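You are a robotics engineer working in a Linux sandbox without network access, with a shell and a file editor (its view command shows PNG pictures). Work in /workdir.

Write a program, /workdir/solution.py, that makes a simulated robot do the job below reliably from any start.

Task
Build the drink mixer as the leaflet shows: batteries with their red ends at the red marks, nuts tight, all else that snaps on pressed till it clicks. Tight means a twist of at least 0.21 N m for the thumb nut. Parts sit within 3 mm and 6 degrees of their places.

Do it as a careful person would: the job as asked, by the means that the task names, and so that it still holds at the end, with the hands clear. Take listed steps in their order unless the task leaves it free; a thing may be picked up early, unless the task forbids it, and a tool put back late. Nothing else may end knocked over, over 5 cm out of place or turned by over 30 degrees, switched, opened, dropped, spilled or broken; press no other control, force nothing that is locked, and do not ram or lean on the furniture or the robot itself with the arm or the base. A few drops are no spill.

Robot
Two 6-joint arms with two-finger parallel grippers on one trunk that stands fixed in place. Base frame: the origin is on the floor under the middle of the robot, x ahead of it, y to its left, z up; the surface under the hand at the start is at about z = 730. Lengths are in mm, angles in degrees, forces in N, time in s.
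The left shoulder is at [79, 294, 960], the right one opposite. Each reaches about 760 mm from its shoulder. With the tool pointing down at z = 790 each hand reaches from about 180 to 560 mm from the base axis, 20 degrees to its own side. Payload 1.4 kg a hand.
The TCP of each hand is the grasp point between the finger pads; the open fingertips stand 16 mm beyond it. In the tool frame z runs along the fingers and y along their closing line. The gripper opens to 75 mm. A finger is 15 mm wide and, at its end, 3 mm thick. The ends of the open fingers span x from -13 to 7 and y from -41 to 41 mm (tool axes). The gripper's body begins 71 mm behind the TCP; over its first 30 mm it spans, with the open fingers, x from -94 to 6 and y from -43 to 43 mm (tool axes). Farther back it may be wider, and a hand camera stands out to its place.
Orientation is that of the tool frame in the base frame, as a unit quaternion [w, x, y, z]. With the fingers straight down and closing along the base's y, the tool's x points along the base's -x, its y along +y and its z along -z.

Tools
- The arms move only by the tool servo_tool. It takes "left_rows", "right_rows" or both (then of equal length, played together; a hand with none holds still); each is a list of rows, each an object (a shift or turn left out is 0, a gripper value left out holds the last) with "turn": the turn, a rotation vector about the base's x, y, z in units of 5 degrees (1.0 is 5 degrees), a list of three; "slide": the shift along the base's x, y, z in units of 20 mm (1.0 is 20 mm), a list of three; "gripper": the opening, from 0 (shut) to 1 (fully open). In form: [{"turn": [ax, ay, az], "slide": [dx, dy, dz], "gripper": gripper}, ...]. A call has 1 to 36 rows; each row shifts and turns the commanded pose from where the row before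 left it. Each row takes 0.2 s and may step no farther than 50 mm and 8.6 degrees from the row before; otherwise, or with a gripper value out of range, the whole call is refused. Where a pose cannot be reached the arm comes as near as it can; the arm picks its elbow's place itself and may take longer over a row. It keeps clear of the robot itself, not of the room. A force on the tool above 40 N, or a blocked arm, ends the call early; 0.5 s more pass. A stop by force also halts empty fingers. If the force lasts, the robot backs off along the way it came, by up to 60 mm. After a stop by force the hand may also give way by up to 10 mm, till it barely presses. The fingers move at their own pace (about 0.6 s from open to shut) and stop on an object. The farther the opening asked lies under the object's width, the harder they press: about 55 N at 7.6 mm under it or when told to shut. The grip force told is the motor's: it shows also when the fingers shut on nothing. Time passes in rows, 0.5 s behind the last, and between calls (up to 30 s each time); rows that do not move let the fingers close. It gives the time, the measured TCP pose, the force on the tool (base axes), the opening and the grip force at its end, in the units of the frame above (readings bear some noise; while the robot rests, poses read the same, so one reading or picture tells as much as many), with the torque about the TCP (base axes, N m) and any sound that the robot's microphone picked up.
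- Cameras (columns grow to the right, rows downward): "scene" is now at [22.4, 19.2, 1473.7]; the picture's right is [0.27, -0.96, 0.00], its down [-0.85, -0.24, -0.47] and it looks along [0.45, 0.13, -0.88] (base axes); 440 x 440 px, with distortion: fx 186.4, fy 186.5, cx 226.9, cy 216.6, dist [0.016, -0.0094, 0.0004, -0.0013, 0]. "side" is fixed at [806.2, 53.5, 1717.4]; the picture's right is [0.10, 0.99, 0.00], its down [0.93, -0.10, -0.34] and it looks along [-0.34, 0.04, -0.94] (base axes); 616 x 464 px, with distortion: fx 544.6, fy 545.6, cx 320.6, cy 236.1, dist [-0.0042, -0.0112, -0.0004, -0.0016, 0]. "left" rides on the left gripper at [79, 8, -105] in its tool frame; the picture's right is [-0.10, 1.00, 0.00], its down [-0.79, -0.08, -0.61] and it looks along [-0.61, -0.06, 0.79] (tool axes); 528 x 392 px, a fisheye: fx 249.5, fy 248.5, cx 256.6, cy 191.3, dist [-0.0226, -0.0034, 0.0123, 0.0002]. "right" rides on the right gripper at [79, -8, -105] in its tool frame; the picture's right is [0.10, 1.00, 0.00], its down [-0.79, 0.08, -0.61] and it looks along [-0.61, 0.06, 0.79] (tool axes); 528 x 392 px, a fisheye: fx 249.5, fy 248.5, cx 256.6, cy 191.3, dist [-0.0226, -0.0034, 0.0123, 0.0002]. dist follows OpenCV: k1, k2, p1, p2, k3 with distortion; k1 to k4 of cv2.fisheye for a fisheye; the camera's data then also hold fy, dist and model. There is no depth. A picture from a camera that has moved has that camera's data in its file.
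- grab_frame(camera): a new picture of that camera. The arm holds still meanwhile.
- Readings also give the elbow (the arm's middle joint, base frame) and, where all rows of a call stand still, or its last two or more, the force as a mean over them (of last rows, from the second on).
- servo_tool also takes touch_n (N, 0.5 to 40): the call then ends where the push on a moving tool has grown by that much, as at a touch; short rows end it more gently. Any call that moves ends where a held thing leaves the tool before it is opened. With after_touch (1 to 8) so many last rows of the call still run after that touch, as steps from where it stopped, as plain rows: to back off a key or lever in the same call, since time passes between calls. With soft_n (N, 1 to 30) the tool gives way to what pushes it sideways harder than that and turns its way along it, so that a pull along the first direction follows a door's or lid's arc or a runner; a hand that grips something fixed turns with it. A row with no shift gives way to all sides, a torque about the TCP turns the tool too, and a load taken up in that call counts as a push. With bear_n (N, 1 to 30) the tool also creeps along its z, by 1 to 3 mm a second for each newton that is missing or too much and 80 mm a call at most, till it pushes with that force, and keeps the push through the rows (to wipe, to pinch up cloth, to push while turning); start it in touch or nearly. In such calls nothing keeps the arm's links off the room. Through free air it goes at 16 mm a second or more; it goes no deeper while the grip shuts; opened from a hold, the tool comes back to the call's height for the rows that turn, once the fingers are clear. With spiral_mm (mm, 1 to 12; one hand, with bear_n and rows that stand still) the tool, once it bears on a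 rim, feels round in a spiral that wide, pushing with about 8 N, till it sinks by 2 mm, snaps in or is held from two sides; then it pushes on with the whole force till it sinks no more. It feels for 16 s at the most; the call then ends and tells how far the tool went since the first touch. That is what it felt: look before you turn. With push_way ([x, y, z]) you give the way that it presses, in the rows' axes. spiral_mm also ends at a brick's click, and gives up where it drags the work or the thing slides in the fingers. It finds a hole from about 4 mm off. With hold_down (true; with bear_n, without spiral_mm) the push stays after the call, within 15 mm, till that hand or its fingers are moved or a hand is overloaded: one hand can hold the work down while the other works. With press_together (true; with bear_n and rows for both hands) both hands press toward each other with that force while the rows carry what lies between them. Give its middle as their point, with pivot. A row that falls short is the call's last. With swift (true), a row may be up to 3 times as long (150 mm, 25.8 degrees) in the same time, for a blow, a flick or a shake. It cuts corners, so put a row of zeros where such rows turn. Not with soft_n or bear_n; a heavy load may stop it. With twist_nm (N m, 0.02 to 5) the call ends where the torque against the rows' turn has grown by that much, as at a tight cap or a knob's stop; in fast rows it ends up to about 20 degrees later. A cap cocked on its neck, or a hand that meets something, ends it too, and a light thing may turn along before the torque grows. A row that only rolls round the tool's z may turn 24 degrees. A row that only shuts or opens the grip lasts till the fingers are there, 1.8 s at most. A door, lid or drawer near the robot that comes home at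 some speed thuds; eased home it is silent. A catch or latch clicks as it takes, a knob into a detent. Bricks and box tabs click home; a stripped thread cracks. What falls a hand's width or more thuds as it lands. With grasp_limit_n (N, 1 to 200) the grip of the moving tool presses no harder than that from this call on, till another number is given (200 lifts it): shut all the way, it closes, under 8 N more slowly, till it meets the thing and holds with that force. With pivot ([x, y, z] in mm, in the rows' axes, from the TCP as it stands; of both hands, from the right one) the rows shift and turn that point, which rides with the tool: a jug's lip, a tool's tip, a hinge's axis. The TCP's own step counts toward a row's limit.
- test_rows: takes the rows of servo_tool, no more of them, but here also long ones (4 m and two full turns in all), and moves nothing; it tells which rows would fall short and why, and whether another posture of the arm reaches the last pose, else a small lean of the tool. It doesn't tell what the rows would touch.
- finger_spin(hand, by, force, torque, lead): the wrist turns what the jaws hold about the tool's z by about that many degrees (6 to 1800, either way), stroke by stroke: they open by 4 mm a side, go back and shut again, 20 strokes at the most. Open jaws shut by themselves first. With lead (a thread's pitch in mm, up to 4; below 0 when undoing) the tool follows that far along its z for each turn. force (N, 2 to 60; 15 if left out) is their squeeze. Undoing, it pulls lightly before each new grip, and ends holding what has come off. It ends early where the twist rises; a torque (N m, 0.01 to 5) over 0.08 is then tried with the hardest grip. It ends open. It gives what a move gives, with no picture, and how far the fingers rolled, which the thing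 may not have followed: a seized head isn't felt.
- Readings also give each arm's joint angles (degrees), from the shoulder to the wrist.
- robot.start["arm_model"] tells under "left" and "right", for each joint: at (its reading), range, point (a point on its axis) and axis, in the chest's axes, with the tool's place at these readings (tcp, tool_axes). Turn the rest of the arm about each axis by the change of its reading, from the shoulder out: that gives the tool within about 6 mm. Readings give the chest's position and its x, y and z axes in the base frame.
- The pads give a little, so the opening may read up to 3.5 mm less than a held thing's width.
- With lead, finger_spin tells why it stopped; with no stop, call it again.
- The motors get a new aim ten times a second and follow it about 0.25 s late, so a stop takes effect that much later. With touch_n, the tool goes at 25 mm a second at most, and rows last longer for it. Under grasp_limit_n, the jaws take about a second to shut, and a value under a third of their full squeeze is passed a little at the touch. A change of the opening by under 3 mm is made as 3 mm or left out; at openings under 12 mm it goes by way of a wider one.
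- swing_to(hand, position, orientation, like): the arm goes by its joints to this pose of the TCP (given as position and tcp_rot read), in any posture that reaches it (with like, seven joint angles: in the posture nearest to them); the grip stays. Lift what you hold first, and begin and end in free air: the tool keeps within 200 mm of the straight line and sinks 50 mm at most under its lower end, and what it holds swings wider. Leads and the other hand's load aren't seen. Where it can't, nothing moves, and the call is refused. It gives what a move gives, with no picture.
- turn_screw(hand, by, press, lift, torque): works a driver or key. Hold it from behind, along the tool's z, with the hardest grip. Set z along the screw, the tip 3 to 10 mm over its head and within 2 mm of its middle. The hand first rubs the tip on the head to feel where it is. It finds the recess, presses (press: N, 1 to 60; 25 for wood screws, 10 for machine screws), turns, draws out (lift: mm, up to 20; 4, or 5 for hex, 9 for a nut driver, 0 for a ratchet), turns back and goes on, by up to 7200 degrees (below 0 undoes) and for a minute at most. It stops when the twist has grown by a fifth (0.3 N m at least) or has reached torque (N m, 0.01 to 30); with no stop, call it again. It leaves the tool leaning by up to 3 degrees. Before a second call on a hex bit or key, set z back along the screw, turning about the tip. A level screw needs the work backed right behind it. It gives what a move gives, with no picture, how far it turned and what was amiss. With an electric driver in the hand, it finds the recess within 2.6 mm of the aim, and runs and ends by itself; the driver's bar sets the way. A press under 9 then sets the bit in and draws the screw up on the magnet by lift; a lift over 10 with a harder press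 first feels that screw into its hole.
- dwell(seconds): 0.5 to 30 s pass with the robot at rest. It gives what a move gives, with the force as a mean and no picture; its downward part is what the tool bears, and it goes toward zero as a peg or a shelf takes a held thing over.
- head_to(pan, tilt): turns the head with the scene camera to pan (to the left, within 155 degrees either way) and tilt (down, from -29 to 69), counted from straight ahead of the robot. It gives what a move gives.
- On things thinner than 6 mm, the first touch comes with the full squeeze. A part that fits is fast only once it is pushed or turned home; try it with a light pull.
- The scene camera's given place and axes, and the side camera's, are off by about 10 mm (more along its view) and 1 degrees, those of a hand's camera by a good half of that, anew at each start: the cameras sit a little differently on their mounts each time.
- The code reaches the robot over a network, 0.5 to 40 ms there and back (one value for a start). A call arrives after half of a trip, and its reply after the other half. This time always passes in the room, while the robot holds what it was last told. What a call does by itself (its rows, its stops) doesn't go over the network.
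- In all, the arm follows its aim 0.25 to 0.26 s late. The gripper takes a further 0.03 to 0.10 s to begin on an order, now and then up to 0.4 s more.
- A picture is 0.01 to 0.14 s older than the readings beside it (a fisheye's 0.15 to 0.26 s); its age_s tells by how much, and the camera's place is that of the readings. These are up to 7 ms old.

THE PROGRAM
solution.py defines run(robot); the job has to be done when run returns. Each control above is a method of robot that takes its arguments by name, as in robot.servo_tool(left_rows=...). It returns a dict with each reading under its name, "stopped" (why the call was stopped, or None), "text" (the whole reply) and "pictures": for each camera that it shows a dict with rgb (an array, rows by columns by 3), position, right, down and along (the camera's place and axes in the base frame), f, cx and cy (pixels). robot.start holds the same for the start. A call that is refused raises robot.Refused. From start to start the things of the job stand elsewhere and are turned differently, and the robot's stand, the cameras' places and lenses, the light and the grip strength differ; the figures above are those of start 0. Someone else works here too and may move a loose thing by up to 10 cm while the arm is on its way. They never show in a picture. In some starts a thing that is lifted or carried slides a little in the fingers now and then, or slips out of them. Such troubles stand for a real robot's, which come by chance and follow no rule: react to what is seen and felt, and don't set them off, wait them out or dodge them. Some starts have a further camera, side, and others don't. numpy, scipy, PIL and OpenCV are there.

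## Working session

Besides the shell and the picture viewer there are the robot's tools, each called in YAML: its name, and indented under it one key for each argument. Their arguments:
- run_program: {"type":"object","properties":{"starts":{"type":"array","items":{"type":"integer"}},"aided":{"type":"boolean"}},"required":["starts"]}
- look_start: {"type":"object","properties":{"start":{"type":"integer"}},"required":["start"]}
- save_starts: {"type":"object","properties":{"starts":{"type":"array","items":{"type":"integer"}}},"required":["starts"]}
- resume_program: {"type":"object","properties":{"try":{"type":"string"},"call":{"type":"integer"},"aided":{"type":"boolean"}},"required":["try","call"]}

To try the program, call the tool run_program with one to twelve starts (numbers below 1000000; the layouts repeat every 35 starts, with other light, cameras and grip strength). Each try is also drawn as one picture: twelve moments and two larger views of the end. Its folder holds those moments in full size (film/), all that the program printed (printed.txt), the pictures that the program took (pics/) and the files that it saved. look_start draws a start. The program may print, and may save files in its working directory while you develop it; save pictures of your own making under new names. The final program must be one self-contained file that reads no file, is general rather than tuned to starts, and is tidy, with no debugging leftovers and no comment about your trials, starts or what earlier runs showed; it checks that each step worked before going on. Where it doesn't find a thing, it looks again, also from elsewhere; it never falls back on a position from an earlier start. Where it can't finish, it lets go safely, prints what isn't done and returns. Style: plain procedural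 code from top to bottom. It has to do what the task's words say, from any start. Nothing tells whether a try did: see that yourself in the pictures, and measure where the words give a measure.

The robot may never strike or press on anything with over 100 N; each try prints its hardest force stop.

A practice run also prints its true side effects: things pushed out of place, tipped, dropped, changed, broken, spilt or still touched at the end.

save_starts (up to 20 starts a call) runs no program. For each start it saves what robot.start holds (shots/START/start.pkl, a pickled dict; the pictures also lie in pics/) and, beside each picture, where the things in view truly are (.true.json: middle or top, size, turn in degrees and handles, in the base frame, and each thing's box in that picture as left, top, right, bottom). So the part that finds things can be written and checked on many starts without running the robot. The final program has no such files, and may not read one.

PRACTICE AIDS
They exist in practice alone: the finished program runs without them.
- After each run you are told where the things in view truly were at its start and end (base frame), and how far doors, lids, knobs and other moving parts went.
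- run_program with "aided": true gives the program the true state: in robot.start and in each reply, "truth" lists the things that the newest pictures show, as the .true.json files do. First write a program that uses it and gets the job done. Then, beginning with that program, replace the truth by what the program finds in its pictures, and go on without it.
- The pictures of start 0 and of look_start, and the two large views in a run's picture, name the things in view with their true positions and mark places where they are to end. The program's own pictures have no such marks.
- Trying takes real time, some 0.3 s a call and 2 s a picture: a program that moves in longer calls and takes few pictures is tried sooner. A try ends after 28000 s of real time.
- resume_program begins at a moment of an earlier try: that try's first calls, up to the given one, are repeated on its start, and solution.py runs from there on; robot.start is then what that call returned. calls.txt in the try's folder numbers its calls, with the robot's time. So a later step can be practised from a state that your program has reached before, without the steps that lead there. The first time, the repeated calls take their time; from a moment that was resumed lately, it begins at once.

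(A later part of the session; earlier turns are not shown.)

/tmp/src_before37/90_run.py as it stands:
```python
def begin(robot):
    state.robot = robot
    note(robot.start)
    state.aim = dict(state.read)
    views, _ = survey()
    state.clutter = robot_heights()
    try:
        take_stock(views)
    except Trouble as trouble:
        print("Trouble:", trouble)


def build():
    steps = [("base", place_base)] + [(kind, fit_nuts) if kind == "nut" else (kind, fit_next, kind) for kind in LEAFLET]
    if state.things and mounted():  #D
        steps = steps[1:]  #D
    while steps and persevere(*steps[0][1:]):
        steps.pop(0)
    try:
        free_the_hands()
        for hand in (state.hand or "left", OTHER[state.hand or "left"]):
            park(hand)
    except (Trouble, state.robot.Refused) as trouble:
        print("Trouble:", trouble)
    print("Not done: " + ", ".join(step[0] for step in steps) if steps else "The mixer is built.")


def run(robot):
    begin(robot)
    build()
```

run_program:
  starts: [351,391,330,331,332,333,334,335,336]

```text
start 351: the program ran to its end; ended at 2509 s after 1804 calls; force stops 0; side effects: none; picture: runs/047_start351/film.png
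truly, at the start (base frame, mm): mixer base middle [507.0, -32.0, 815.0], turned -91.0 degrees; drip dish middle [597.0, 276.0, 736.0], turned -105.0 degrees; steel beaker middle [584.0, 176.0, 775.0], turned -86.0 degrees; motor bridge middle [345.0, -202.0, 736.0], turned 89.0 degrees; post sleeve middle [425.0, -347.0, 795.0], turned -90.0 degrees; buffer ring middle [515.0, -216.0, 734.0], turned -10.0 degrees; post sleeve middle [475.0, -347.0, 795.0], turned -90.0 degrees; buffer ring middle [379.0, -102.0, 734.0], turned 131.0 degrees; whisk middle [571.0, -279.0, 786.0], turned 15.0 degrees; mixer battery middle [328.0, 243.0, 737.0], turned 154.0 degrees; mixer battery middle [424.0, 251.0, 737.0], turned 178.0 degrees; mixer battery middle [367.0, 311.0, 737.0], turned -175.0 degrees; mixer battery middle [294.0, 166.0, 737.0], turned 106.0 degrees; thumb nut middle [225.0, -261.0, 737.0], turned 112.0 degrees; thumb nut middle [456.0, -287.0, 737.0], turned -65.0 degrees; battery cover middle [287.0, 37.0, 740.0], turned 26.0 degrees
truly, at the end (base frame, mm): mixer base middle [460.0, -48.0, 815.0], turned -76.0 degrees; drip dish middle [471.0, -98.0, 760.0], turned -121.0 degrees; steel beaker middle [471.0, -96.0, 804.0], turned -72.0 degrees; motor bridge middle [472.0, -96.0, 874.0], turned 103.0 degrees; post sleeve middle [485.0, -149.0, 811.0], turned 0.0 degrees; buffer ring middle [459.0, -44.0, 884.0], turned -12.0 degrees; post sleeve middle [459.0, -44.0, 811.0], turned -32.0 degrees; buffer ring middle [485.0, -149.0, 884.0], turned 40.0 degrees; whisk middle [472.0, -97.0, 836.0], turned 28.0 degrees; mixer battery middle [453.0, 39.0, 761.0], turned -76.0 degrees; mixer battery middle [480.0, 46.0, 761.0], turned -76.0 degrees; mixer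 battery middle [425.0, 32.0, 761.0], turned -77.0 degrees; mixer battery middle [398.0, 25.0, 761.0], turned -76.0 degrees; thumb nut middle [459.0, -44.0, 896.0], turned -61.0 degrees; thumb nut middle [485.0, -149.0, 896.0], turned -149.0 degrees; battery cover middle [439.0, 36.0, 778.0], turned 103.0 degrees
Trouble: the battery is not where it was
The mixer is built.

start 391: the program ran to its end; ended at 1768 s after 1183 calls; force stops 0; side effects: none; picture: runs/047_start391/film.png
truly, at the start (base frame, mm): mixer base middle [555.0, -115.0, 815.0], turned -92.0 degrees; drip dish middle [621.0, 187.0, 736.0], turned -90.0 degrees; steel beaker middle [607.0, 75.0, 775.0], turned -32.0 degrees; motor bridge middle [477.0, -303.0, 736.0], turned 3.0 degrees; post sleeve middle [475.0, -447.0, 795.0], turned -90.0 degrees; buffer ring middle [442.0, -19.0, 734.0], turned 125.0 degrees; post sleeve middle [525.0, -447.0, 795.0], turned -90.0 degrees; buffer ring middle [428.0, -115.0, 734.0], turned 149.0 degrees; whisk middle [300.0, -211.0, 786.0], turned -71.0 degrees; mixer battery middle [272.0, 16.0, 737.0], turned 167.0 degrees; mixer battery middle [373.0, -81.0, 737.0], turned 106.0 degrees; mixer battery middle [709.0, 181.0, 737.0], turned -113.0 degrees; mixer battery middle [430.0, -208.0, 737.0], turned -104.0 degrees; thumb nut middle [284.0, -398.0, 737.0], turned 81.0 degrees; thumb nut middle [491.0, -364.0, 737.0], turned -97.0 degrees; battery cover middle [329.0, 161.0, 740.0], turned -94.0 degrees
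truly, at the end (base frame, mm): mixer base middle [419.0, -114.0, 815.0], turned -89.0 degrees; drip dish middle [273.0, 7.0, 736.0], turned -148.0 degrees; steel beaker middle [245.0, -106.0, 775.0], turned -123.0 degrees; motor bridge middle [477.0, -303.0, 736.0], turned 3.0 degrees; post sleeve middle [475.0, -447.0, 795.0], turned -90.0 degrees; buffer ring middle [448.0, 180.0, 734.0], turned -147.0 degrees; post sleeve middle [525.0, -447.0, 795.0], turned -90.0 degrees; buffer ring middle [317.0, 78.0, 734.0], turned 104.0 degrees; whisk middle [239.0, 107.0, 786.0], turned -101.0 degrees; mixer battery middle [432.0, -28.0, 761.0], turned -89.0 degrees; mixer battery middle [376.0, -29.0, 761.0], turned -89.0 degrees; mixer battery middle [404.0, -29.0, 761.0], turned -90.0 degrees; mixer battery middle [460.0, -28.0, 761.0], turned -89.0 degrees; thumb nut middle [284.0, -398.0, 737.0], turned 81.0 degrees; thumb nut middle [491.0, -364.0, 737.0], turned -97.0 degrees; battery cover middle [418.0, -28.0, 778.0], turned -90.0 degrees
Trouble: the battery is not where it was
Trouble: the battery is not where it was
Trouble: the battery is not where it was
Trouble: the battery is not where it was
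Trouble: the dish slipped out of the fingers
stopped for a look

start 330: the program ran to its end; ended at 879 s after 510 calls; force stops 0; side effects: none; picture: runs/047_start330/film.png
truly, at the start (base frame, mm): mixer base middle [457.0, 71.0, 815.0], turned -91.0 degrees; drip dish middle [742.0, 353.0, 736.0], turned 134.0 degrees; steel beaker middle [546.0, 378.0, 775.0], turned -90.0 degrees; motor bridge middle [243.0, 56.0, 736.0], turned -146.0 degrees; post sleeve middle [425.0, -247.0, 795.0], turned -90.0 degrees; buffer ring middle [533.0, -123.0, 734.0], turned 102.0 degrees; post sleeve middle [475.0, -247.0, 795.0], turned -90.0 degrees; buffer ring middle [358.0, -186.0, 734.0], turned 29.0 degrees; whisk middle [678.0, -221.0, 786.0], turned 86.0 degrees; mixer battery middle [300.0, 397.0, 737.0], turned 66.0 degrees; mixer battery middle [550.0, 307.0, 737.0], turned 179.0 degrees; mixer battery middle [264.0, 303.0, 737.0], turned 8.0 degrees; mixer battery middle [307.0, 219.0, 737.0], turned 5.0 degrees; thumb nut middle [240.0, -261.0, 737.0], turned 68.0 degrees; thumb nut middle [382.0, -121.0, 737.0], turned 140.0 degrees; battery cover middle [436.0, 340.0, 740.0], turned -95.0 degrees
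truly, at the end (base frame, mm): mixer base middle [457.0, 71.0, 815.0], turned -91.0 degrees; drip dish middle [742.0, 353.0, 736.0], turned 134.0 degrees; steel beaker middle [546.0, 378.0, 775.0], turned -90.0 degrees; motor bridge middle [243.0, 56.0, 736.0], turned -146.0 degrees; post sleeve middle [425.0, -247.0, 795.0], turned -90.0 degrees; buffer ring middle [533.0, -123.0, 734.0], turned 102.0 degrees; post sleeve middle [475.0, -247.0, 795.0], turned -90.0 degrees; buffer ring middle [358.0, -186.0, 734.0], turned 29.0 degrees; whisk middle [678.0, -221.0, 786.0], turned 86.0 degrees; mixer battery middle [230.0, 442.0, 737.0], turned 21.0 degrees; mixer battery middle [473.0, 157.0, 761.0], turned -92.0 degrees; mixer battery middle [417.0, 158.0, 761.0], turned -91.0 degrees; mixer battery middle [501.0, 157.0, 761.0], turned -91.0 degrees; thumb nut middle [240.0, -261.0, 737.0], turned 68.0 degrees; thumb nut middle [382.0, -121.0, 737.0], turned 140.0 degrees; battery cover middle [436.0, 340.0, 740.0], turned -95.0 degrees
Trouble: the battery is not where it was
Trouble: the battery cannot be reached
Trouble: the battery cannot be reached
Trouble: the battery cannot be reached
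Trouble: the battery cannot be reached
stopped for a look

start 331: the program ran to its end; ended at 2721 s after 2029 calls; force stops 0; side effects: none; picture: runs/047_start331/film.png
truly, at the start (base frame, mm): mixer base middle [610.0, -74.0, 815.0], turned -85.0 degrees; drip dish middle [796.0, 192.0, 736.0], turned -20.0 degrees; steel beaker middle [657.0, 111.0, 775.0], turned -84.0 degrees; motor bridge middle [496.0, -270.0, 736.0], turned 1.0 degrees; post sleeve middle [525.0, -397.0, 795.0], turned -90.0 degrees; buffer ring middle [481.0, -165.0, 734.0], turned 119.0 degrees; post sleeve middle [575.0, -397.0, 795.0], turned -90.0 degrees; buffer ring middle [551.0, -352.0, 734.0], turned 22.0 degrees; whisk middle [331.0, -196.0, 786.0], turned -111.0 degrees; mixer battery middle [355.0, 61.0, 737.0], turned -64.0 degrees; mixer battery middle [416.0, 68.0, 737.0], turned 147.0 degrees; mixer battery middle [419.0, -20.0, 737.0], turned -168.0 degrees; mixer battery middle [381.0, 138.0, 737.0], turned -40.0 degrees; thumb nut middle [405.0, -337.0, 737.0], turned 99.0 degrees; thumb nut middle [480.0, -332.0, 737.0], turned -63.0 degrees; battery cover middle [538.0, 191.0, 740.0], turned -91.0 degrees
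truly, at the end (base frame, mm): mixer base middle [435.0, -116.0, 815.0], turned -84.0 degrees; drip dish middle [441.0, -166.0, 760.0], turned -40.0 degrees; steel beaker middle [439.0, -166.0, 804.0], turned 28.0 degrees; motor bridge middle [440.0, -166.0, 874.0], turned -85.0 degrees; post sleeve middle [444.0, -219.0, 811.0], turned -54.0 degrees; buffer ring middle [434.0, -112.0, 884.0], turned -178.0 degrees; post sleeve middle [435.0, -112.0, 811.0], turned -70.0 degrees; buffer ring middle [445.0, -219.0, 884.0], turned -140.0 degrees; whisk middle [440.0, -165.0, 836.0], turned -151.0 degrees; mixer battery middle [468.0, -26.0, 761.0], turned -84.0 degrees; mixer battery middle [385.0, -34.0, 761.0], turned -84.0 degrees; mixer battery middle [440.0, -29.0, 762.0], turned -85.0 degrees; mixer battery middle [412.0, -32.0, 761.0], turned -85.0 degrees; thumb nut middle [445.0, -220.0, 896.0], turned 22.0 degrees; thumb nut middle [434.0, -112.0, 896.0], turned -7.0 degrees; battery cover middle [426.0, -30.0, 778.0], turned -84.0 degrees
The mixer is built.

start 332: the program ran to its end; ended at 1458 s after 892 calls; force stops 0; side effects: none; picture: runs/047_start332/film.png
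truly, at the start (base frame, mm): mixer base middle [510.0, -83.0, 815.0], turned -87.0 degrees; drip dish middle [648.0, 226.0, 736.0], turned -90.0 degrees; steel beaker middle [801.0, 173.0, 775.0], turned -88.0 degrees; motor bridge middle [516.0, -308.0, 736.0], turned -24.0 degrees; post sleeve middle [475.0, -397.0, 795.0], turned -90.0 degrees; buffer ring middle [623.0, -33.0, 734.0], turned 22.0 degrees; post sleeve middle [525.0, -397.0, 795.0], turned -90.0 degrees; buffer ring middle [367.0, -2.0, 734.0], turned 44.0 degrees; whisk middle [691.0, -399.0, 786.0], turned -14.0 degrees; mixer battery middle [613.0, 146.0, 737.0], turned 137.0 degrees; mixer battery middle [273.0, -6.0, 737.0], turned -74.0 degrees; mixer battery middle [380.0, -137.0, 737.0], turned -62.0 degrees; mixer battery middle [346.0, -62.0, 737.0], turned 59.0 degrees; thumb nut middle [274.0, -145.0, 737.0], turned 126.0 degrees; thumb nut middle [317.0, -241.0, 737.0], turned -126.0 degrees; battery cover middle [477.0, 230.0, 740.0], turned -100.0 degrees
truly, at the end (base frame, mm): mixer base middle [498.0, -79.0, 815.0], turned -87.0 degrees; drip dish middle [502.0, -129.0, 760.0], turned -176.0 degrees; steel beaker middle [801.0, 172.0, 775.0], turned -88.0 degrees; motor bridge middle [516.0, -308.0, 736.0], turned -24.0 degrees; post sleeve middle [475.0, -397.0, 795.0], turned -90.0 degrees; buffer ring middle [623.0, -33.0, 734.0], turned 22.0 degrees; post sleeve middle [525.0, -397.0, 795.0], turned -90.0 degrees; buffer ring middle [367.0, -2.0, 734.0], turned 44.0 degrees; whisk middle [691.0, -399.0, 786.0], turned -14.0 degrees; mixer battery middle [534.0, 10.0, 761.0], turned -86.0 degrees; mixer battery middle [478.0, 6.0, 761.0], turned -87.0 degrees;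 mixer battery middle [506.0, 8.0, 761.0], turned -86.0 degrees; mixer battery middle [451.0, 5.0, 761.0], turned -86.0 degrees; thumb nut middle [274.0, -145.0, 737.0], turned 126.0 degrees; thumb nut middle [317.0, -241.0, 737.0], turned -126.0 degrees; battery cover middle [493.0, 7.0, 778.0], turned -87.0 degrees
Trouble: the hand is held back
Trouble: the beaker is not where it was
Trouble: the beaker is not where it was
Trouble: the beaker is not where it was
Trouble: the beaker is not where it was
stopped for a look

start 333: the program ran to its end; ended at 2313 s after 1567 calls; force stops 0; side effects: none; picture: runs/047_start333/film.png
truly, at the start (base frame, mm): mixer base middle [481.0, 26.0, 815.0], turned -89.0 degrees; drip dish middle [573.0, 291.0, 736.0], turned -93.0 degrees; steel beaker middle [529.0, 214.0, 775.0], turned -90.0 degrees; motor bridge middle [267.0, -39.0, 736.0], turned -161.0 degrees; post sleeve middle [425.0, -297.0, 795.0], turned -90.0 degrees; buffer ring middle [299.0, 351.0, 734.0], turned 27.0 degrees; post sleeve middle [475.0, -297.0, 795.0], turned -90.0 degrees; buffer ring middle [616.0, -132.0, 734.0], turned 85.0 degrees; whisk middle [640.0, -227.0, 786.0], turned -178.0 degrees; mixer battery middle [289.0, 208.0, 737.0], turned 116.0 degrees; mixer battery middle [345.0, 172.0, 737.0], turned -109.0 degrees; mixer battery middle [289.0, 104.0, 737.0], turned -34.0 degrees; mixer battery middle [284.0, 277.0, 737.0], turned 178.0 degrees; thumb nut middle [331.0, -176.0, 737.0], turned -122.0 degrees; thumb nut middle [535.0, -240.0, 737.0], turned -4.0 degrees; battery cover middle [441.0, 301.0, 740.0], turned -97.0 degrees
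truly, at the end (base frame, mm): mixer base middle [445.0, 28.0, 815.0], turned -89.0 degrees; drip dish middle [447.0, -23.0, 760.0], turned -49.0 degrees; steel beaker middle [446.0, -23.0, 804.0], turned 168.0 degrees; motor bridge middle [446.0, -23.0, 874.0], turned -89.0 degrees; post sleeve middle [447.0, -76.0, 811.0], turned 47.0 degrees; buffer ring middle [445.0, 31.0, 884.0], turned -97.0 degrees; post sleeve middle [445.0, 32.0, 811.0], turned 4.0 degrees; buffer ring middle [447.0, -76.0, 884.0], turned 173.0 degrees; whisk middle [447.0, -23.0, 836.0], turned -132.0 degrees; mixer battery middle [429.0, 113.0, 761.0], turned -89.0 degrees; mixer battery middle [457.0, 114.0, 761.0], turned -89.0 degrees; mixer battery middle [401.0, 113.0, 761.0], turned -88.0 degrees; mixer battery middle [485.0, 115.0, 761.0], turned -89.0 degrees; thumb nut middle [447.0, -76.0, 896.0], turned 68.0 degrees; thumb nut middle [444.0, 32.0, 896.0], turned 112.0 degrees; battery cover middle [443.0, 114.0, 778.0], turned -89.0 degrees
Trouble: the base is not where it was
The mixer is built.

start 334: the program ran to its end; ended at 2333 s after 1658 calls; force stops 0; side effects: none; picture: runs/047_start334/film.png
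truly, at the start (base frame, mm): mixer base middle [536.0, 108.0, 815.0], turned 80.0 degrees; drip dish middle [697.0, 399.0, 736.0], turned -122.0 degrees; steel beaker middle [620.0, 308.0, 775.0], turned -82.0 degrees; motor bridge middle [641.0, -203.0, 736.0], turned 94.0 degrees; post sleeve middle [475.0, -197.0, 795.0], turned -90.0 degrees; buffer ring middle [387.0, 31.0, 734.0], turned 98.0 degrees; post sleeve middle [525.0, -197.0, 795.0], turned -90.0 degrees; buffer ring middle [387.0, 233.0, 734.0], turned 174.0 degrees; whisk middle [430.0, -190.0, 786.0], turned 174.0 degrees; mixer battery middle [430.0, 441.0, 737.0], turned -131.0 degrees; mixer battery middle [333.0, 180.0, 737.0], turned 40.0 degrees; mixer battery middle [501.0, 340.0, 741.0], turned -87.0 degrees; mixer battery middle [534.0, 313.0, 741.0], turned -91.0 degrees; thumb nut middle [448.0, -69.0, 737.0], turned 64.0 degrees; thumb nut middle [358.0, -92.0, 737.0], turned -60.0 degrees; battery cover middle [313.0, 393.0, 740.0], turned 101.0 degrees
truly, at the end (base frame, mm): mixer base middle [480.0, 103.0, 815.0], turned 67.0 degrees; drip dish middle [500.0, 149.0, 760.0], turned -117.0 degrees; steel beaker middle [499.0, 150.0, 804.0], turned -30.0 degrees; motor bridge middle [499.0, 149.0, 874.0], turned 67.0 degrees; post sleeve middle [521.0, 199.0, 811.0], turned -24.0 degrees; buffer ring middle [521.0, 199.0, 884.0], turned -32.0 degrees; post sleeve middle [478.0, 100.0, 811.0], turned -147.0 degrees; buffer ring middle [478.0, 100.0, 884.0], turned 167.0 degrees; whisk middle [500.0, 149.0, 836.0], turned -150.0 degrees; mixer battery middle [407.0, 41.0, 761.0], turned 67.0 degrees; mixer battery middle [433.0, 30.0, 761.0], turned 67.0 degrees; mixer battery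 middle [459.0, 19.0, 761.0], turned 66.0 degrees; mixer battery middle [484.0, 8.0, 761.0], turned 66.0 degrees; thumb nut middle [478.0, 100.0, 896.0], turned -84.0 degrees; thumb nut middle [521.0, 199.0, 896.0], turned 57.0 degrees; battery cover middle [446.0, 24.0, 778.0], turned 67.0 degrees
The mixer is built.

start 335: the program ran to its end; ended at 2529 s after 1808 calls; force stops 0; side effects: none; picture: runs/047_start335/film.png
truly, at the start (base frame, mm): mixer base middle [527.0, 182.0, 815.0], turned -93.0 degrees; drip dish middle [716.0, 460.0, 736.0], turned -75.0 degrees; steel beaker middle [313.0, 317.0, 775.0], turned 57.0 degrees; motor bridge middle [499.0, -6.0, 736.0], turned 2.0 degrees; post sleeve middle [475.0, -147.0, 795.0], turned -90.0 degrees; buffer ring middle [381.0, 190.0, 734.0], turned -113.0 degrees; post sleeve middle [525.0, -147.0, 795.0], turned -90.0 degrees; buffer ring middle [633.0, -26.0, 734.0], turned 16.0 degrees; whisk middle [355.0, 110.0, 786.0], turned -128.0 degrees; mixer battery middle [717.0, 371.0, 737.0], turned 131.0 degrees; mixer battery middle [643.0, 216.0, 737.0], turned -120.0 degrees; mixer battery middle [501.0, 368.0, 741.0], turned 90.0 degrees; mixer battery middle [380.0, 230.0, 737.0], turned -176.0 degrees; thumb nut middle [290.0, -66.0, 737.0], turned 31.0 degrees; thumb nut middle [388.0, -171.0, 737.0], turned 113.0 degrees; battery cover middle [470.0, 480.0, 740.0], turned -97.0 degrees
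truly, at the end (base frame, mm): mixer base middle [478.0, 57.0, 815.0], turned -103.0 degrees; drip dish middle [468.0, 8.0, 760.0], turned -72.0 degrees; steel beaker middle [467.0, 8.0, 804.0], turned -61.0 degrees; motor bridge middle [467.0, 9.0, 874.0], turned 77.0 degrees; post sleeve middle [455.0, -44.0, 811.0], turned -73.0 degrees; buffer ring middle [480.0, 61.0, 884.0], turned 173.0 degrees; post sleeve middle [479.0, 62.0, 811.0], turned -88.0 degrees; buffer ring middle [455.0, -43.0, 884.0], turned 2.0 degrees; whisk middle [467.0, 9.0, 836.0], turned -51.0 degrees; mixer battery middle [484.0, 144.0, 761.0], turned -103.0 degrees; mixer battery middle [511.0, 138.0, 761.0], turned -103.0 degrees; mixer battery middle [539.0, 131.0, 761.0], turned -103.0 degrees; thumb nut middle [454.0, -44.0, 896.0], turned -62.0 degrees; thumb nut middle [479.0, 61.0, 896.0], turned 61.0 degrees; battery cover middle [498.0, 141.0, 778.0], turned -103.0 degrees; speed knob middle [435.0, 94.0, 763.0], turned -26.0 degrees
Trouble: the bridge slipped out of the fingers
The mixer is built.

start 336: the program ran to its end; ended at 2290 s after 1662 calls; force stops 0; side effects: none; picture: runs/047_start336/film.png
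truly, at the start (base frame, mm): mixer base middle [490.0, 28.0, 815.0], turned -90.0 degrees; drip dish middle [538.0, 304.0, 736.0], turned -89.0 degrees; steel beaker middle [567.0, 209.0, 775.0], turned -83.0 degrees; motor bridge middle [555.0, -198.0, 736.0], turned -113.0 degrees; post sleeve middle [425.0, -297.0, 795.0], turned -90.0 degrees; buffer ring middle [282.0, 152.0, 734.0], turned 155.0 degrees; post sleeve middle [475.0, -297.0, 795.0], turned -90.0 degrees; buffer ring middle [430.0, -186.0, 734.0], turned 33.0 degrees; whisk middle [347.0, -326.0, 786.0], turned -73.0 degrees; mixer battery middle [344.0, -103.0, 737.0], turned -143.0 degrees; mixer battery middle [310.0, 92.0, 737.0], turned 91.0 degrees; mixer battery middle [346.0, 357.0, 737.0], turned 7.0 degrees; mixer battery middle [280.0, 219.0, 737.0], turned -55.0 degrees; thumb nut middle [183.0, -124.0, 737.0], turned -125.0 degrees; thumb nut middle [403.0, -135.0, 737.0], turned 12.0 degrees; battery cover middle [429.0, 288.0, 740.0], turned -92.0 degrees
truly, at the end (base frame, mm): mixer base middle [490.0, 28.0, 815.0], turned -90.0 degrees; drip dish middle [491.0, -22.0, 760.0], turned -131.0 degrees; steel beaker middle [490.0, -22.0, 804.0], turned -176.0 degrees; motor bridge middle [490.0, -22.0, 874.0], turned -90.0 degrees; post sleeve middle [489.0, -77.0, 811.0], turned 13.0 degrees; buffer ring middle [491.0, 32.0, 884.0], turned 30.0 degrees; post sleeve middle [490.0, 32.0, 811.0], turned -1.0 degrees; buffer ring middle [490.0, -76.0, 884.0], turned 33.0 degrees; whisk middle [491.0, -23.0, 836.0], turned -15.0 degrees; mixer battery middle [476.0, 114.0, 761.0], turned -90.0 degrees; mixer battery middle [448.0, 114.0, 761.0], turned -90.0 degrees; mixer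 battery middle [532.0, 113.0, 761.0], turned -89.0 degrees; mixer battery middle [504.0, 114.0, 761.0], turned -90.0 degrees; thumb nut middle [490.0, 32.0, 896.0], turned -73.0 degrees; thumb nut middle [490.0, -76.0, 896.0], turned -42.0 degrees; battery cover middle [490.0, 114.0, 778.0], turned -90.0 degrees
Trouble: the cover is not where it was
The mixer is built.
```

```bash
cd /workdir && cat dev/t.sh; cat src/90_run.py; cat dev/hooks.py | head -90; grep -n "Trouble\|trouble" runs/047_start391/trace.txt | head; wc -l runs/047_start39*/trace.txt runs/047_start330/trace.txt runs/047_start332/trace.txt
```

```text
#!/bin/bash
# t.sh RUN first last
awk -v a=$2 -v b=$3 '$1>=a && $1<=b' /workdir/runs/$1/trace.txt | grep -v found | cut -c1-${4:-140}
def begin(robot):
    state.robot = robot
    note(robot.start)
    state.aim = dict(state.read)
    views = survey()
    state.clutter = robot_heights()
    try:
        take_stock(views)
    except Trouble as trouble:
        print("Trouble:", trouble)


def build():
    steps = [("base", place_base)]
    for kind in LEAFLET:
        steps.append((kind, fit_nuts) if kind == "nut" else (kind, fit_next, kind))
        if kind == "sleeve":
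            steps += [("check of the beaker", doubt_beaker), ("centring of the beaker", fit_next, "beaker")]
    if state.things and mounted():  #D
        steps = steps[1:]  #D
    while steps and persevere(*steps[0][1:]):
        steps.pop(0)
    try:
        free_the_hands()
        for hand in (state.hand or "left", OTHER[state.hand or "left"]):
            park(hand)
    except (Trouble, state.robot.Refused) as trouble:
        print("Trouble:", trouble)
    print("Not done: " + ", ".join(step[0] for step in steps) if steps else "The mixer is built.")


def run(robot):
    begin(robot)
    build()
import pickle, os, time, glob, traceback
np.set_printoptions(precision=1,suppress=True,linewidth=220)
DEV=SimpleNamespace(out=None,log=None,shots=[],resume={},stop=None,probe=(),t0=time.time(),troubles=0,most=3)
class Stop(BaseException): pass
class Rec:
    def __init__(s,robot,n=0): s.r=robot; s.start=robot.start; s.Refused=robot.Refused; s.n=n
    def __getattr__(s,n):
        def f(**k):
            r=getattr(s.r,n)(**k); s.n+=1
            x=' | '.join(l for l in r['text'].split('\n') if l.startswith(('heard','stopped')) or 'out of reach' in l)
            if x: trace('   !',x[:170])
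            if n=='servo_tool':
                if DEV.log is None: DEV.log=open('servo.txt','w',buffering=1)
                for h in SIDE:
                    rows=k.get(h+'_rows')
                    if rows: print(s.n,h[0],len(rows),20*np.sum([x.get('slide',[0,0,0]) for x in rows],0),5*np.sum([x.get('turn',[0,0,0]) for x in rows],0),'->',np.array(r[h+'_position']),np.array(r[h+'_joint angles']),np.array(r[h+'_wrist_force']),r[h+'_gripper_width'],'%.1f'%r['t'],file=DEV.log)
            if r.get('truth'): DEV.truth=r['truth']
            return r
        return f
def trace(*a):
    if DEV.out is None: DEV.out=open('trace.txt','w',buffering=1)
    print(getattr(state.robot,'n',0),*a,file=DEV.out)
def part_at(hand,seat):
    T=inv(the_base()['T'])@tool(hand)@inv(state.held['G']); s,t=gap(seat,T)
    return '%s %s F%s'%(s,t,np.array(state.reply[hand+'_wrist_force']))
def slim(v): return {k:x for k,x in v.items() if k not in('colour','field','depth',*PAINTS)}
def flush_shots():
    for s in DEV.shots:
        os.makedirs('looks',exist_ok=True); pickle.dump((s[0],s[1],[dict(t) for t in state.things]),open('looks/%04d.pkl'%s[0],'wb'))
    DEV.shots=[]
_look=look
def look(hand):
    flush_shots(); v=_look(hand); DEV.shots.append((state.robot.n,slim(v))); return v
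_take_stock=take_stock
def take_stock(views):
    flush_shots(); os.makedirs('ck',exist_ok=True); pickle.dump([slim(v) for v in views],open('ck/views%04d.pkl'%state.robot.n,'wb')); _take_stock(views)
def checkpoint_now():
    flush_shots(); d={k:v for k,v in vars(state).items() if k!='robot'}; d['reply']=dict(d['reply'],pictures={})
    os.makedirs('ck',exist_ok=True); pickle.dump(d,open('ck/%04d.pkl'%state.robot.n,'wb')); trace('CK %ds cpu %ds'%(time.time()-DEV.t0,time.process_time()))
    if DEV.stop and DEV.stop(): raise Stop
def trace_trouble(t):
    flush_shots(); trace('TROUBLE',t,'@',*[f.name for f in traceback.extract_tb(t.__traceback__)[1:]]); DEV.troubles+=1
    if DEV.troubles>DEV.most: raise Stop
def rel_truth(*names):
    r=state.robot.grab_frame(camera='side' if 'side' in state.robot.start['pictures'] else 'scene'); tr=r.get('truth')
    if not tr: return
    tr=tr['things'] if isinstance(tr,dict) else tr
    b=[t for t in tr if t['name']=='mixer base'][0]; B=yawed(b['yaw'],[*b['centre'][:2],730])
    trace('  truth',[(t['name'],apply(inv(B),t['centre']).round(1).tolist(),t['tilt']) for t in tr if any(n in t['name'] for n in names) and norm(np.array(t['centre'][:2])-b['centre'][:2])<135])
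def resume(robot,fn):
    vars(state).update(pickle.load(open(fn,'rb'))); state.robot=Rec(robot,int(os.path.basename(fn)[:4])); note(robot.start); state.aim=dict(state.read)
def run(robot):
    try:
        if DEV.resume: resume(robot,DEV.resume)
        else: begin(Rec(robot))
        build()
    except Stop: print('stopped for a look')
    finally: flush_shots(); trace('END %ds cpu %ds'%(time.time()-DEV.t0,time.process_time()))
  346 runs/047_start391/trace.txt
  166 runs/047_start330/trace.txt
  265 runs/047_start332/trace.txt
  777 total
```

```bash
cd /workdir && cat src/80_planning.py
```

```text
# ---------------------------------------------------------------- choosing what to do

COMFORT = 34
RAKE_POINTS = {"dish": (4, 12, 17), "bridge": (-4, 0), "battery": (-18, -13), "cover": (0, 3), "ring": (-6, 0), "nut": (-5, 0), "knob": (-5,), "cap": (-9,)}
NUISANCE = {"whisk": 40, "beaker": 25, "sleeve": 1000, "tray": 1000, "peg": 1000}


def movable():
    return [thing for thing in loose() if thing["kind"] != "sleeve"]


def suspects(place, things):
    """Groups of the things near a place that may be what hinders the hand, the smallest first."""
    near = sorted(things, key=lambda thing: norm(thing["T"][:2, 3] - place[:2]))
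    return [[]] + [[thing] for thing in near[:6]] + [near[:count] for count in (2, 4, 8) if count <= len(near)]


def merit(kind, way, *eases):
    """A chain of moves is about as good as its tightest one; a hold that is risky or has failed counts less."""
    return min(eases) + 0.4 * np.mean(eases) - HOLDS[kind][way[1]]["risk"] - 7 * state.failed.count((kind, way))


def best_ways(ways, count):
    """The easiest few ways of each hand."""
    return [way for hand in SIDE for way in sorted((way for way in ways if way[0] == hand), key=ways.get, reverse=True)[:count]]


def free_spots(thing, base, keep_free):
    """Poses on the bare table with room for this part, the roomy and near ones first; tall parts keep away from the base."""
    kind = thing["kind"]
    free = state.bare & (state.clutter <= TABLE) & ~keep_free
    for other in all_but(thing):
        free &= ~footprint(other, 0)
    distance = cv2.distanceTransform(free.astype(np.uint8), cv2.DIST_L2, 5) * CELL
    rests = [yawed(yaw) for yaw in (range(0, 180, 45) if kind in OBLONG else [0]) if kind != "battery"]
    rests += [yawed(yaw) @ RESTS[kind][-1] for yaw in range(0, 360, 45) if tilt_of(thing["T"]) > 45]
    spots = [shifted(rest, place) for place in lattice(range(230, 530, 35), range(-455, 456, 35), [TABLE]) for rest in rests]
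    rooms = [distance[cells(apply(T, LOADS[kind]))].min() for T in spots]
    busy = apply(base, lattice((-86, -4, 104), [0], [0]))
    costs = [0.05 * norm(T[:3, 3] - thing["T"][:3, 3]) + 0.05 * norm(T[:2, 3] - [340, 0]) - min(space, 40)
             + 0.006 * MIDDLES[kind][2] * max(0, 210 - norm(busy - T[:3, 3]).min()) for T, space in zip(spots, rooms)]
    return [spots[k] for k in np.argsort(costs) if rooms[k] > 14]


def plan_move(thing, picks, base, keep_free):
    """The best way to a spot from which the part can later go to its seat: merit, way, and the spot as it is put there."""
    kind, maps = thing["kind"], room(thing)
    later, at_seat = {}, room(the_base(), *movable(), thing, also=[{"kind": "base", "T": base}])
    for seat in free_seats(kind):
        for way, result in ways_to(kind, base @ seat, at_seat, seat=True).items():
            later[way] = max(result, later.get(way, result))
    best = (-99, None, None)
    for tried, T in enumerate(free_spots(thing, base, keep_free)):
        if best[0] > min(1.4 * best_ease(later), 1.4 * best_ease(picks) + 5, 45) - tried / 8:
            break
        puts = ways_to(kind, T, maps, best_ways(picks, 3))
        again = ways_to(kind, T, maps, best_ways(later, 4)) if puts else {}
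        then = max((min(again[way][0], later[way][0]) for way in again), default=-20)
        if puts and not again and kind != "battery":
            then += best_ease(ways_to(kind, T, maps, [way for way in later if HOLDS[kind][way[1]]["tilt"] > 40])) / 2
        for way, (ease_there, turn) in puts.items():
            score = merit(kind, way, min(picks[way][0], ease_there) + 5, then)
            if score > best[0]:
                best = (score, way, T @ yawed(turn))
    return best


def stances(thing, toward):
    """Where and how the shut fingertips can take a part along: a bonus, their place, and their tilt, roll and turn.
    Round parts are pressed behind their middle, lest they tip; a battery is rolled under a finger's flat side, or hooked."""
    kind = thing["kind"]
    middle, skin = apply(thing["T"], MIDDLES[kind]), apply(grounded(kind, thing["T"]), SKINS[kind])
    rolls, level = kind == "battery", skin[:, 2].max() - {"battery": 8, "dish": 6, "bridge": 6}.get(kind, 3)
    for tilt, roll, turn in lattice((15, 35, 45, 52, 58, 63, 68)[3 * rolls:], (90, -90, 60, -60, 0)[:5 - 3 * rolls], (0, 12, -12)):
        for rank, near in enumerate(RAKE_POINTS[kind]):
            yield 8 * (abs(roll) == 90 and kind != "bridge") - 3 * rank, np.r_[(middle + toward * near)[:2], level], tilt, roll, turn
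    for tilt, roll, turn in lattice((25, 35, 45, 52), [0], (0, 12, -12, 24, -24)) if rolls else []:
        behind = ((skin - middle) @ toward).min() - 9 - tilt / 6
        yield 0, np.r_[(middle + toward * behind)[:2], TABLE + 2], tilt, roll, turn


def plan_rake(thing, maps):
    """The best way to draw a part toward the robot with the fingertips: its merit, the hand, the tool's pose and the pull."""
    kind = thing["kind"]
    if kind not in RAKE_POINTS:
        return None
    middle, rolls = apply(thing["T"], MIDDLES[kind]), kind == "battery"
    hand = min(SIDE, key=lambda hand: reach(hand, middle))
    heading = bearing(hand, middle)
    toward = -rot([0, 0, heading])[:, 0]
    pulls = [rot([0, 0, turn]) @ toward * length for length in ((40,) if rolls else (90, 60, 35)) for turn in (0, 30, -30, 60, -60)[:5 - 2 * rolls]]
    pulls = [pull for pull in pulls if all(maps[2][footprint(thing, 0, drawn(thing, pull * share))].max() < TABLE + 9 for share in (0.35, 0.7, 1))]
    gains = [np.clip(best_ease(ways_to(kind, drawn(thing, pull), maps)), 0, 30) + 0.1 * pull @ toward for pull in pulls]
    order, options = np.argsort(gains)[::-1], []
    for bonus, point, tilt, roll, turn in stances(thing, toward):
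        T = fingertips_at(point, pointing(heading + turn, tilt, roll))
        there = ease(hand, T, 0, maps, 30)
        k = next((k for k in order if there >= 0 and min(ease(hand, shifted(T, pulls[k] * share), 0, maps, 30, True) for share in (0.5, 1)) >= 0), None)
        if k is not None:
            options.append((there + gains[k] + bonus, hand, T, pulls[k]))
    return max(options, key=lambda option: option[0], default=None)


def move_away(thing, base, keep_free, depth=0):
    """Puts a part where it is out of the way and handy; else draws it nearer, or first moves what hinders either."""
    kind, front = thing["kind"], shifted(thing["T"], [-100, 0, 0])
    groups = suspects(thing["T"][:3, 3] - [50, 0, 0], [other for other in movable() if other is not thing and depth < 2])
    for raking, least in ((False, 14), (True, 55), (False, 6), (True, 0), (False, 0)):
        for hindering in groups:
            maps = room(thing, *hindering)
            picks = {} if raking else ways_to(kind, thing["T"], maps)
            drawing = raking and plan_rake(thing, maps)
            if (drawing[0] if drawing else best_ease(picks)) < least:
                continue
            if hindering:
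                return move_away(hindering[0], base, keep_free | footprint(thing, 70) | footprint(thing, 70, front), depth + 1)
            if drawing:
                trace("RAKE", kind, thing["T"][:2, 3], drawing[1], "tilt %d" % tilt_of(drawing[2] @ pose(R=DOWN)), drawing[3], "ease %d" % drawing[0])  #D
                return rake(drawing[1], thing, *drawing[2:])
            return relocate(thing, picks, *plan_move(thing, picks, base, keep_free)[1:])
    raise Trouble(f"the {kind} cannot be reached")


def relocate(thing, picks, way, T):
    if way is None:
        raise Trouble(f"no room to put the {thing['kind']} down")
    trace("MOVE", thing["kind"], thing["T"][:2, 3], "to", T[:2, 3], way, "tilt", HOLDS[thing["kind"]][way[1]]["tilt"], "ease %d" % picks[way][0])  #D
    state.failed.append((thing["kind"], way))
    pick(way[0], thing, way[1], picks[way][1])
    set_down(way[0], T)
    state.failed.pop()
    thing["moves"] = thing.get("moves", 0) + 1


def strain(base):
    """How awkward it is to work on the base at this pose."""
    near, far = np.sort([[reach(hand, place) for place in apply(base, lattice((-86, -4, 104), [0], [0]))] for hand in SIDE], 0)
    return 0.5 * (near - 470).clip(0).sum() + 0.12 * (far - 540).clip(0).sum()


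def best_ease(ways):
    return max(ways.values(), default=[-50])[0]


def access(thing, maps):
    """How well the hands get at a part, from 0 to 60."""
    picking = 4.3 * best_ease(ways_to(thing["kind"], thing["T"], maps))
    return 60 if picking >= 60 else min(60, max(picking, (plan_rake(thing, maps) or [0])[0]))


def cramp(base, far):
    """How much the things that stay where they are hinder the work low on the base at this pose, and how much the mixer shields far parts."""
    there = [{"kind": "base", "T": base}]
    maps = room(the_base(), *movable(), also=there)
    cost = sum(2 * max(0, 26 - best_ease(ways_to(kind, base @ seat, maps, seat=True))) for kind in ("battery", "knob") for seat in LEAFLET[kind].seats)
    there += [{"kind": kind, "T": base @ LEAFLET[kind].seats[0]} for kind in ("bridge", "motor")]
    maps, covered = room(the_base(), *movable(), also=there), sweep(base)
    return cost + sum(2 * (unshielded - access(thing, maps)) for thing, unshielded in far if not lies_on(thing, covered))


def sweep(goal):
    """The table that the base slides over on its way to this pose."""
    base = the_base()
    covered = footprint(base, 16, goal)
    for share in (0.2, 0.4, 0.6, 0.8):
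        covered |= footprint(base, 8, between(base["T"], goal, share))
    return covered & ~footprint(base, 0)


def lies_on(thing, covered):
    return covered[cells(apply(thing["T"], LOADS[thing["kind"]]))].any()


def in_the_way(covered):
    return [thing for thing in state.things[1:] if lies_on(thing, covered)]


def drag_ways(goal, grips, maps):
    """Those of the grips that stay in reach and clear all the way to the goal."""
    for share in (1, 0.66, 0.33):
        there = ways_to("base", between(the_base()["T"], goal, share), maps, list(grips))
        grips = {way: min(grips[way], there[way]) for way in there}
    return grips


def plan_base():
    """Where the base is best worked on, if not where it stands."""
    base, maps = the_base(), room(the_base(), *movable())
    grips = ways_to("base", base["T"], room(*movable()))
    grips = {way: grips[way] for way in best_ways(grips, 8)}
    goals = [yawed(yaw_of(base["T"]) + turn, base["T"][:3, 3] + shift) for turn in (0, -12, 12, -24, 24, -40, 40, -60, 60)
             for shift in lattice(range(0, -261, -20), range(-120, 121, 20), [0])]
    costs = [strain(T) + 25 + 0.05 * norm(gap(base["T"], T)[0]) + 0.4 * norm(gap(base["T"], T)[1]) for T in goals]
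    far = [(thing, access(thing, maps)) for thing in movable() if min(reach(hand, thing["T"][:3, 3]) for hand in SIDE) > 580]
    least, best = strain(base["T"]) + cramp(base["T"], far), None
    for k in np.argsort(costs):
        if costs[k] >= least or not grips:
            break
        covered = sweep(goals[k])
        cost = costs[k] + sum(NUISANCE.get(thing["kind"], 15) for thing in in_the_way(covered))
        if cost < least and (covered & (state.clutter > TABLE + 40)).sum() < 40:
            cost += 3 * max(0, 26 - best_ease(drag_ways(goals[k], grips, maps)))
            cost += cramp(goals[k], far) if cost < least else 0
            if cost < least:
                least, best = cost, goals[k]
    trace("BASE", base["T"][:2, 3], "%.0f" % yaw_of(base["T"]), "strain %d" % strain(base["T"]), "cost %d" % least, best is not None and (best[:2, 3], int(yaw_of(best))))  #D
    return best


def place_base():
    """One move toward having the base where the hands reach all over it; what lies in its way is put aside first."""
    base = the_base()
    if "goal" not in base:
        base["goal"] = plan_base()
    if base["goal"] is None or norm(np.concatenate(gap(base["T"], base["goal"]))) < 20:
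        return True
    covered, box = sweep(base["goal"]), apply(between(base["T"], base["goal"], 0.5), [-86, 0, 0])
    if in_the_way(covered):
        move_away(min(in_the_way(covered), key=lambda thing: thing["T"][0, 3]), base["goal"], covered)
        return False
    for least in (18, 0):
        for hindering in suspects(box - [60, 0, 0], movable()):
            ways = drag_ways(base["goal"], ways_to("base", base["T"], room(*hindering)), room(base, *hindering))
            if best_ease(ways) >= least:
                if hindering:
                    move_away(hindering[0], base["goal"], covered | footprint(hindering[0], 70))
                else:
                    drag_base(*max(ways, key=lambda way: merit("base", way, ways[way][0])))
                return False
    return True


def clear_seats(kind):
    """Moves a loose part that keeps the hand from a seat. Tells whether there was one."""
    base = the_base()
    for seat in free_seats(kind):
        T = base["T"] @ seat
        now = best_ease(ways_to(kind, T, room(), seat=True))
        for hindering in suspects(T[:3, 3], [thing for thing in movable() if thing.get("moves", 0) < 2])[1:] if now < 24 else []:
            if best_ease(ways_to(kind, T, room(*hindering), seat=True)) > now + 5:
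                move_away(max(hindering, key=lambda thing: MIDDLES[thing["kind"]][2]), base["T"], footprint(base, 70))
                return True
    return False


def fetch_shielded():
    """Moves a part that the mixer, once it has grown, would shield from the hands. Tells whether there was one."""
    base = the_base()["T"]
    grown = [{"kind": kind, "T": base @ seat} for kind in ("beaker", "sleeve", "bridge", "motor") for seat in LEAFLET[kind].seats]
    now, later = room(*movable()), room(*movable(), also=grown)
    for thing in movable():
        if thing["kind"] != "beaker" and not thing.get("moves") and access(thing, later) < access(thing, now) - 5:
            trace("SHIELDED", thing["kind"], access(thing, later), access(thing, now))  #D
            move_away(thing, base, footprint(the_base(), 30))
            return True
    return False


def check_seated(kind):
    """Takes a close look at a part that was found lying in a seat. Tells whether there was one."""
    for thing, seat in itertools.product(loose(kind), free_seats(kind)):
        home = the_base()["T"] @ seat
        off = inv(home) @ thing["T"]
        ways = norm(off[:3, 3]) < 10 and tilt_of(off) < 12 and not thing.get("checked") and ways_to(kind, home, room(thing), seat=True)
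        if ways:
            hand, n = max(ways, key=ways.get)
            thing["grip"], turn = HOLDS[kind][n], ways[hand, n][1]
            work_with(hand, thing["grip"]["width"] + LEAFLET[kind].spare)
            travel(hand, raised(home @ yawed(turn) @ thing["grip"]["G"], 30 + max(gap(home, thing["T"])[0][2], 0)))
            finish(hand, thing, seat, turn, False)
            return True
    return False


def fit_next(kind):
    """One move toward having all parts of this kind on the base. Tells whether they all are."""
    if not free_seats(kind):
        return True
    if not loose(kind):
        raise Trouble(f"no {kind} is to be seen")
    if check_seated(kind) or clear_seats(kind) or (kind == "beaker" and fetch_shielded()):
        return False
    base, nowhere, jobs, reachable = the_base()["T"], np.zeros(MAP_SIZE, bool), [], []
    for thing in loose(kind):
        maps = room(thing)
        picks = ways_to(kind, thing["T"], maps)
        reachable.append((best_ease(picks) - 10 * thing.get("moves", 0), thing))
        for seat in free_seats(kind):
            for way, (ease_there, turn) in ways_to(kind, base @ seat, maps, list(picks), True).items():
                jobs.append((merit(kind, way, picks[way][0], ease_there), thing, picks, way, seat, turn))
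    score, thing, picks, way, seat, turn = max(jobs, key=lambda job: job[0], default=[-99] + [None] * 5)
    if thing is None or (best_ease(picks) < 14 and not thing.get("moves") and kind != "sleeve"):
        thing = thing or max(reachable, key=lambda pair: pair[0])[1]
        if thing.get("moves", 0) > 2:
            raise Trouble(f"the {kind} cannot be brought to its place")
        move_away(thing, base, nowhere)
        return False
    if score < COMFORT and thing.get("moves", 0) < 2:
        better, *move = plan_move(thing, picks, base, nowhere)
        if better > score + {"sleeve": 10, "whisk": 16}.get(kind, 4) + 6 * thing.get("moves", 0):
            relocate(thing, picks, *move)
            return False
    trace("JOB", kind, thing["T"][:2, 3], seat[:2, 3], way, "tilt", HOLDS[kind][way[1]]["tilt"], picks[way][1], turn, "merit %d" % score)  #D
    state.failed.append((kind, way))
    pick(way[0], thing, way[1], picks[way][1])
    mount(way[0], thing, seat, turn)
    if "seat" in thing:
        state.failed.pop()
    return not free_seats(kind)


def doubt_beaker():
    """The beaker has play in its dish and may have been pushed since: it counts as loose till it is seen to sit again."""
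    beaker = mounted("beaker")[0]
    if mounted("bridge"):  #D
        return True  #D
    if ways_to("beaker", beaker["T"], room(beaker), seat=True):
        del beaker["seat"], beaker["checked"]
    return True


def fit_nuts():
    """One move toward having both nuts on and tight. Tells whether they are."""
    slack = [nut for nut in mounted("nut") if not nut.get("tight")]
    if slack:
        tighten(slack[0])
    else:
        fit_next("nut")
    return sum(bool(nut.get("tight")) for nut in mounted("nut")) == 2


def free_the_hands():
    """Puts down what is held, or lets go of it where it is if it does not come away, and takes the hands up."""
    hand, thing = state.hand, state.held
    if thing and (thing["kind"] == "base" or thing["snags"] > 1 or not is_holding(hand)):
        release(hand, 8)
    elif thing:
        thing["snags"] += 1
        back_out(hand)
        way = (hand, next(n for n, grip in enumerate(HOLDS[thing["kind"]]) if grip is thing["grip"]))
        _, way, T = plan_move(thing, {way: (30, 0)}, the_base()["T"], np.zeros(MAP_SIZE, bool))
        if way is None:
            raise Trouble(f"no room to put the {thing['kind']} down")
        set_down(hand, T)
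    for hand in SIDE:
        back_out(hand)


def persevere(step, *args):
    """Repeats a step till it is done; after any trouble the hands are freed and the table is looked over anew."""
    troubles, unsure = 0, not state.things
    for _ in range(40):
        try:
            if unsure:
                free_the_hands()
                take_stock(look_around())
                unsure = False
            checkpoint_now()  #D
            if step(*args):
                return True
        except (Trouble, ValueError, state.robot.Refused) as trouble:
            print("Trouble:", trouble)
            trace_trouble(trouble)  #D
            troubles, unsure = troubles + 1, True
            if troubles > 12:
                break
    return False
```

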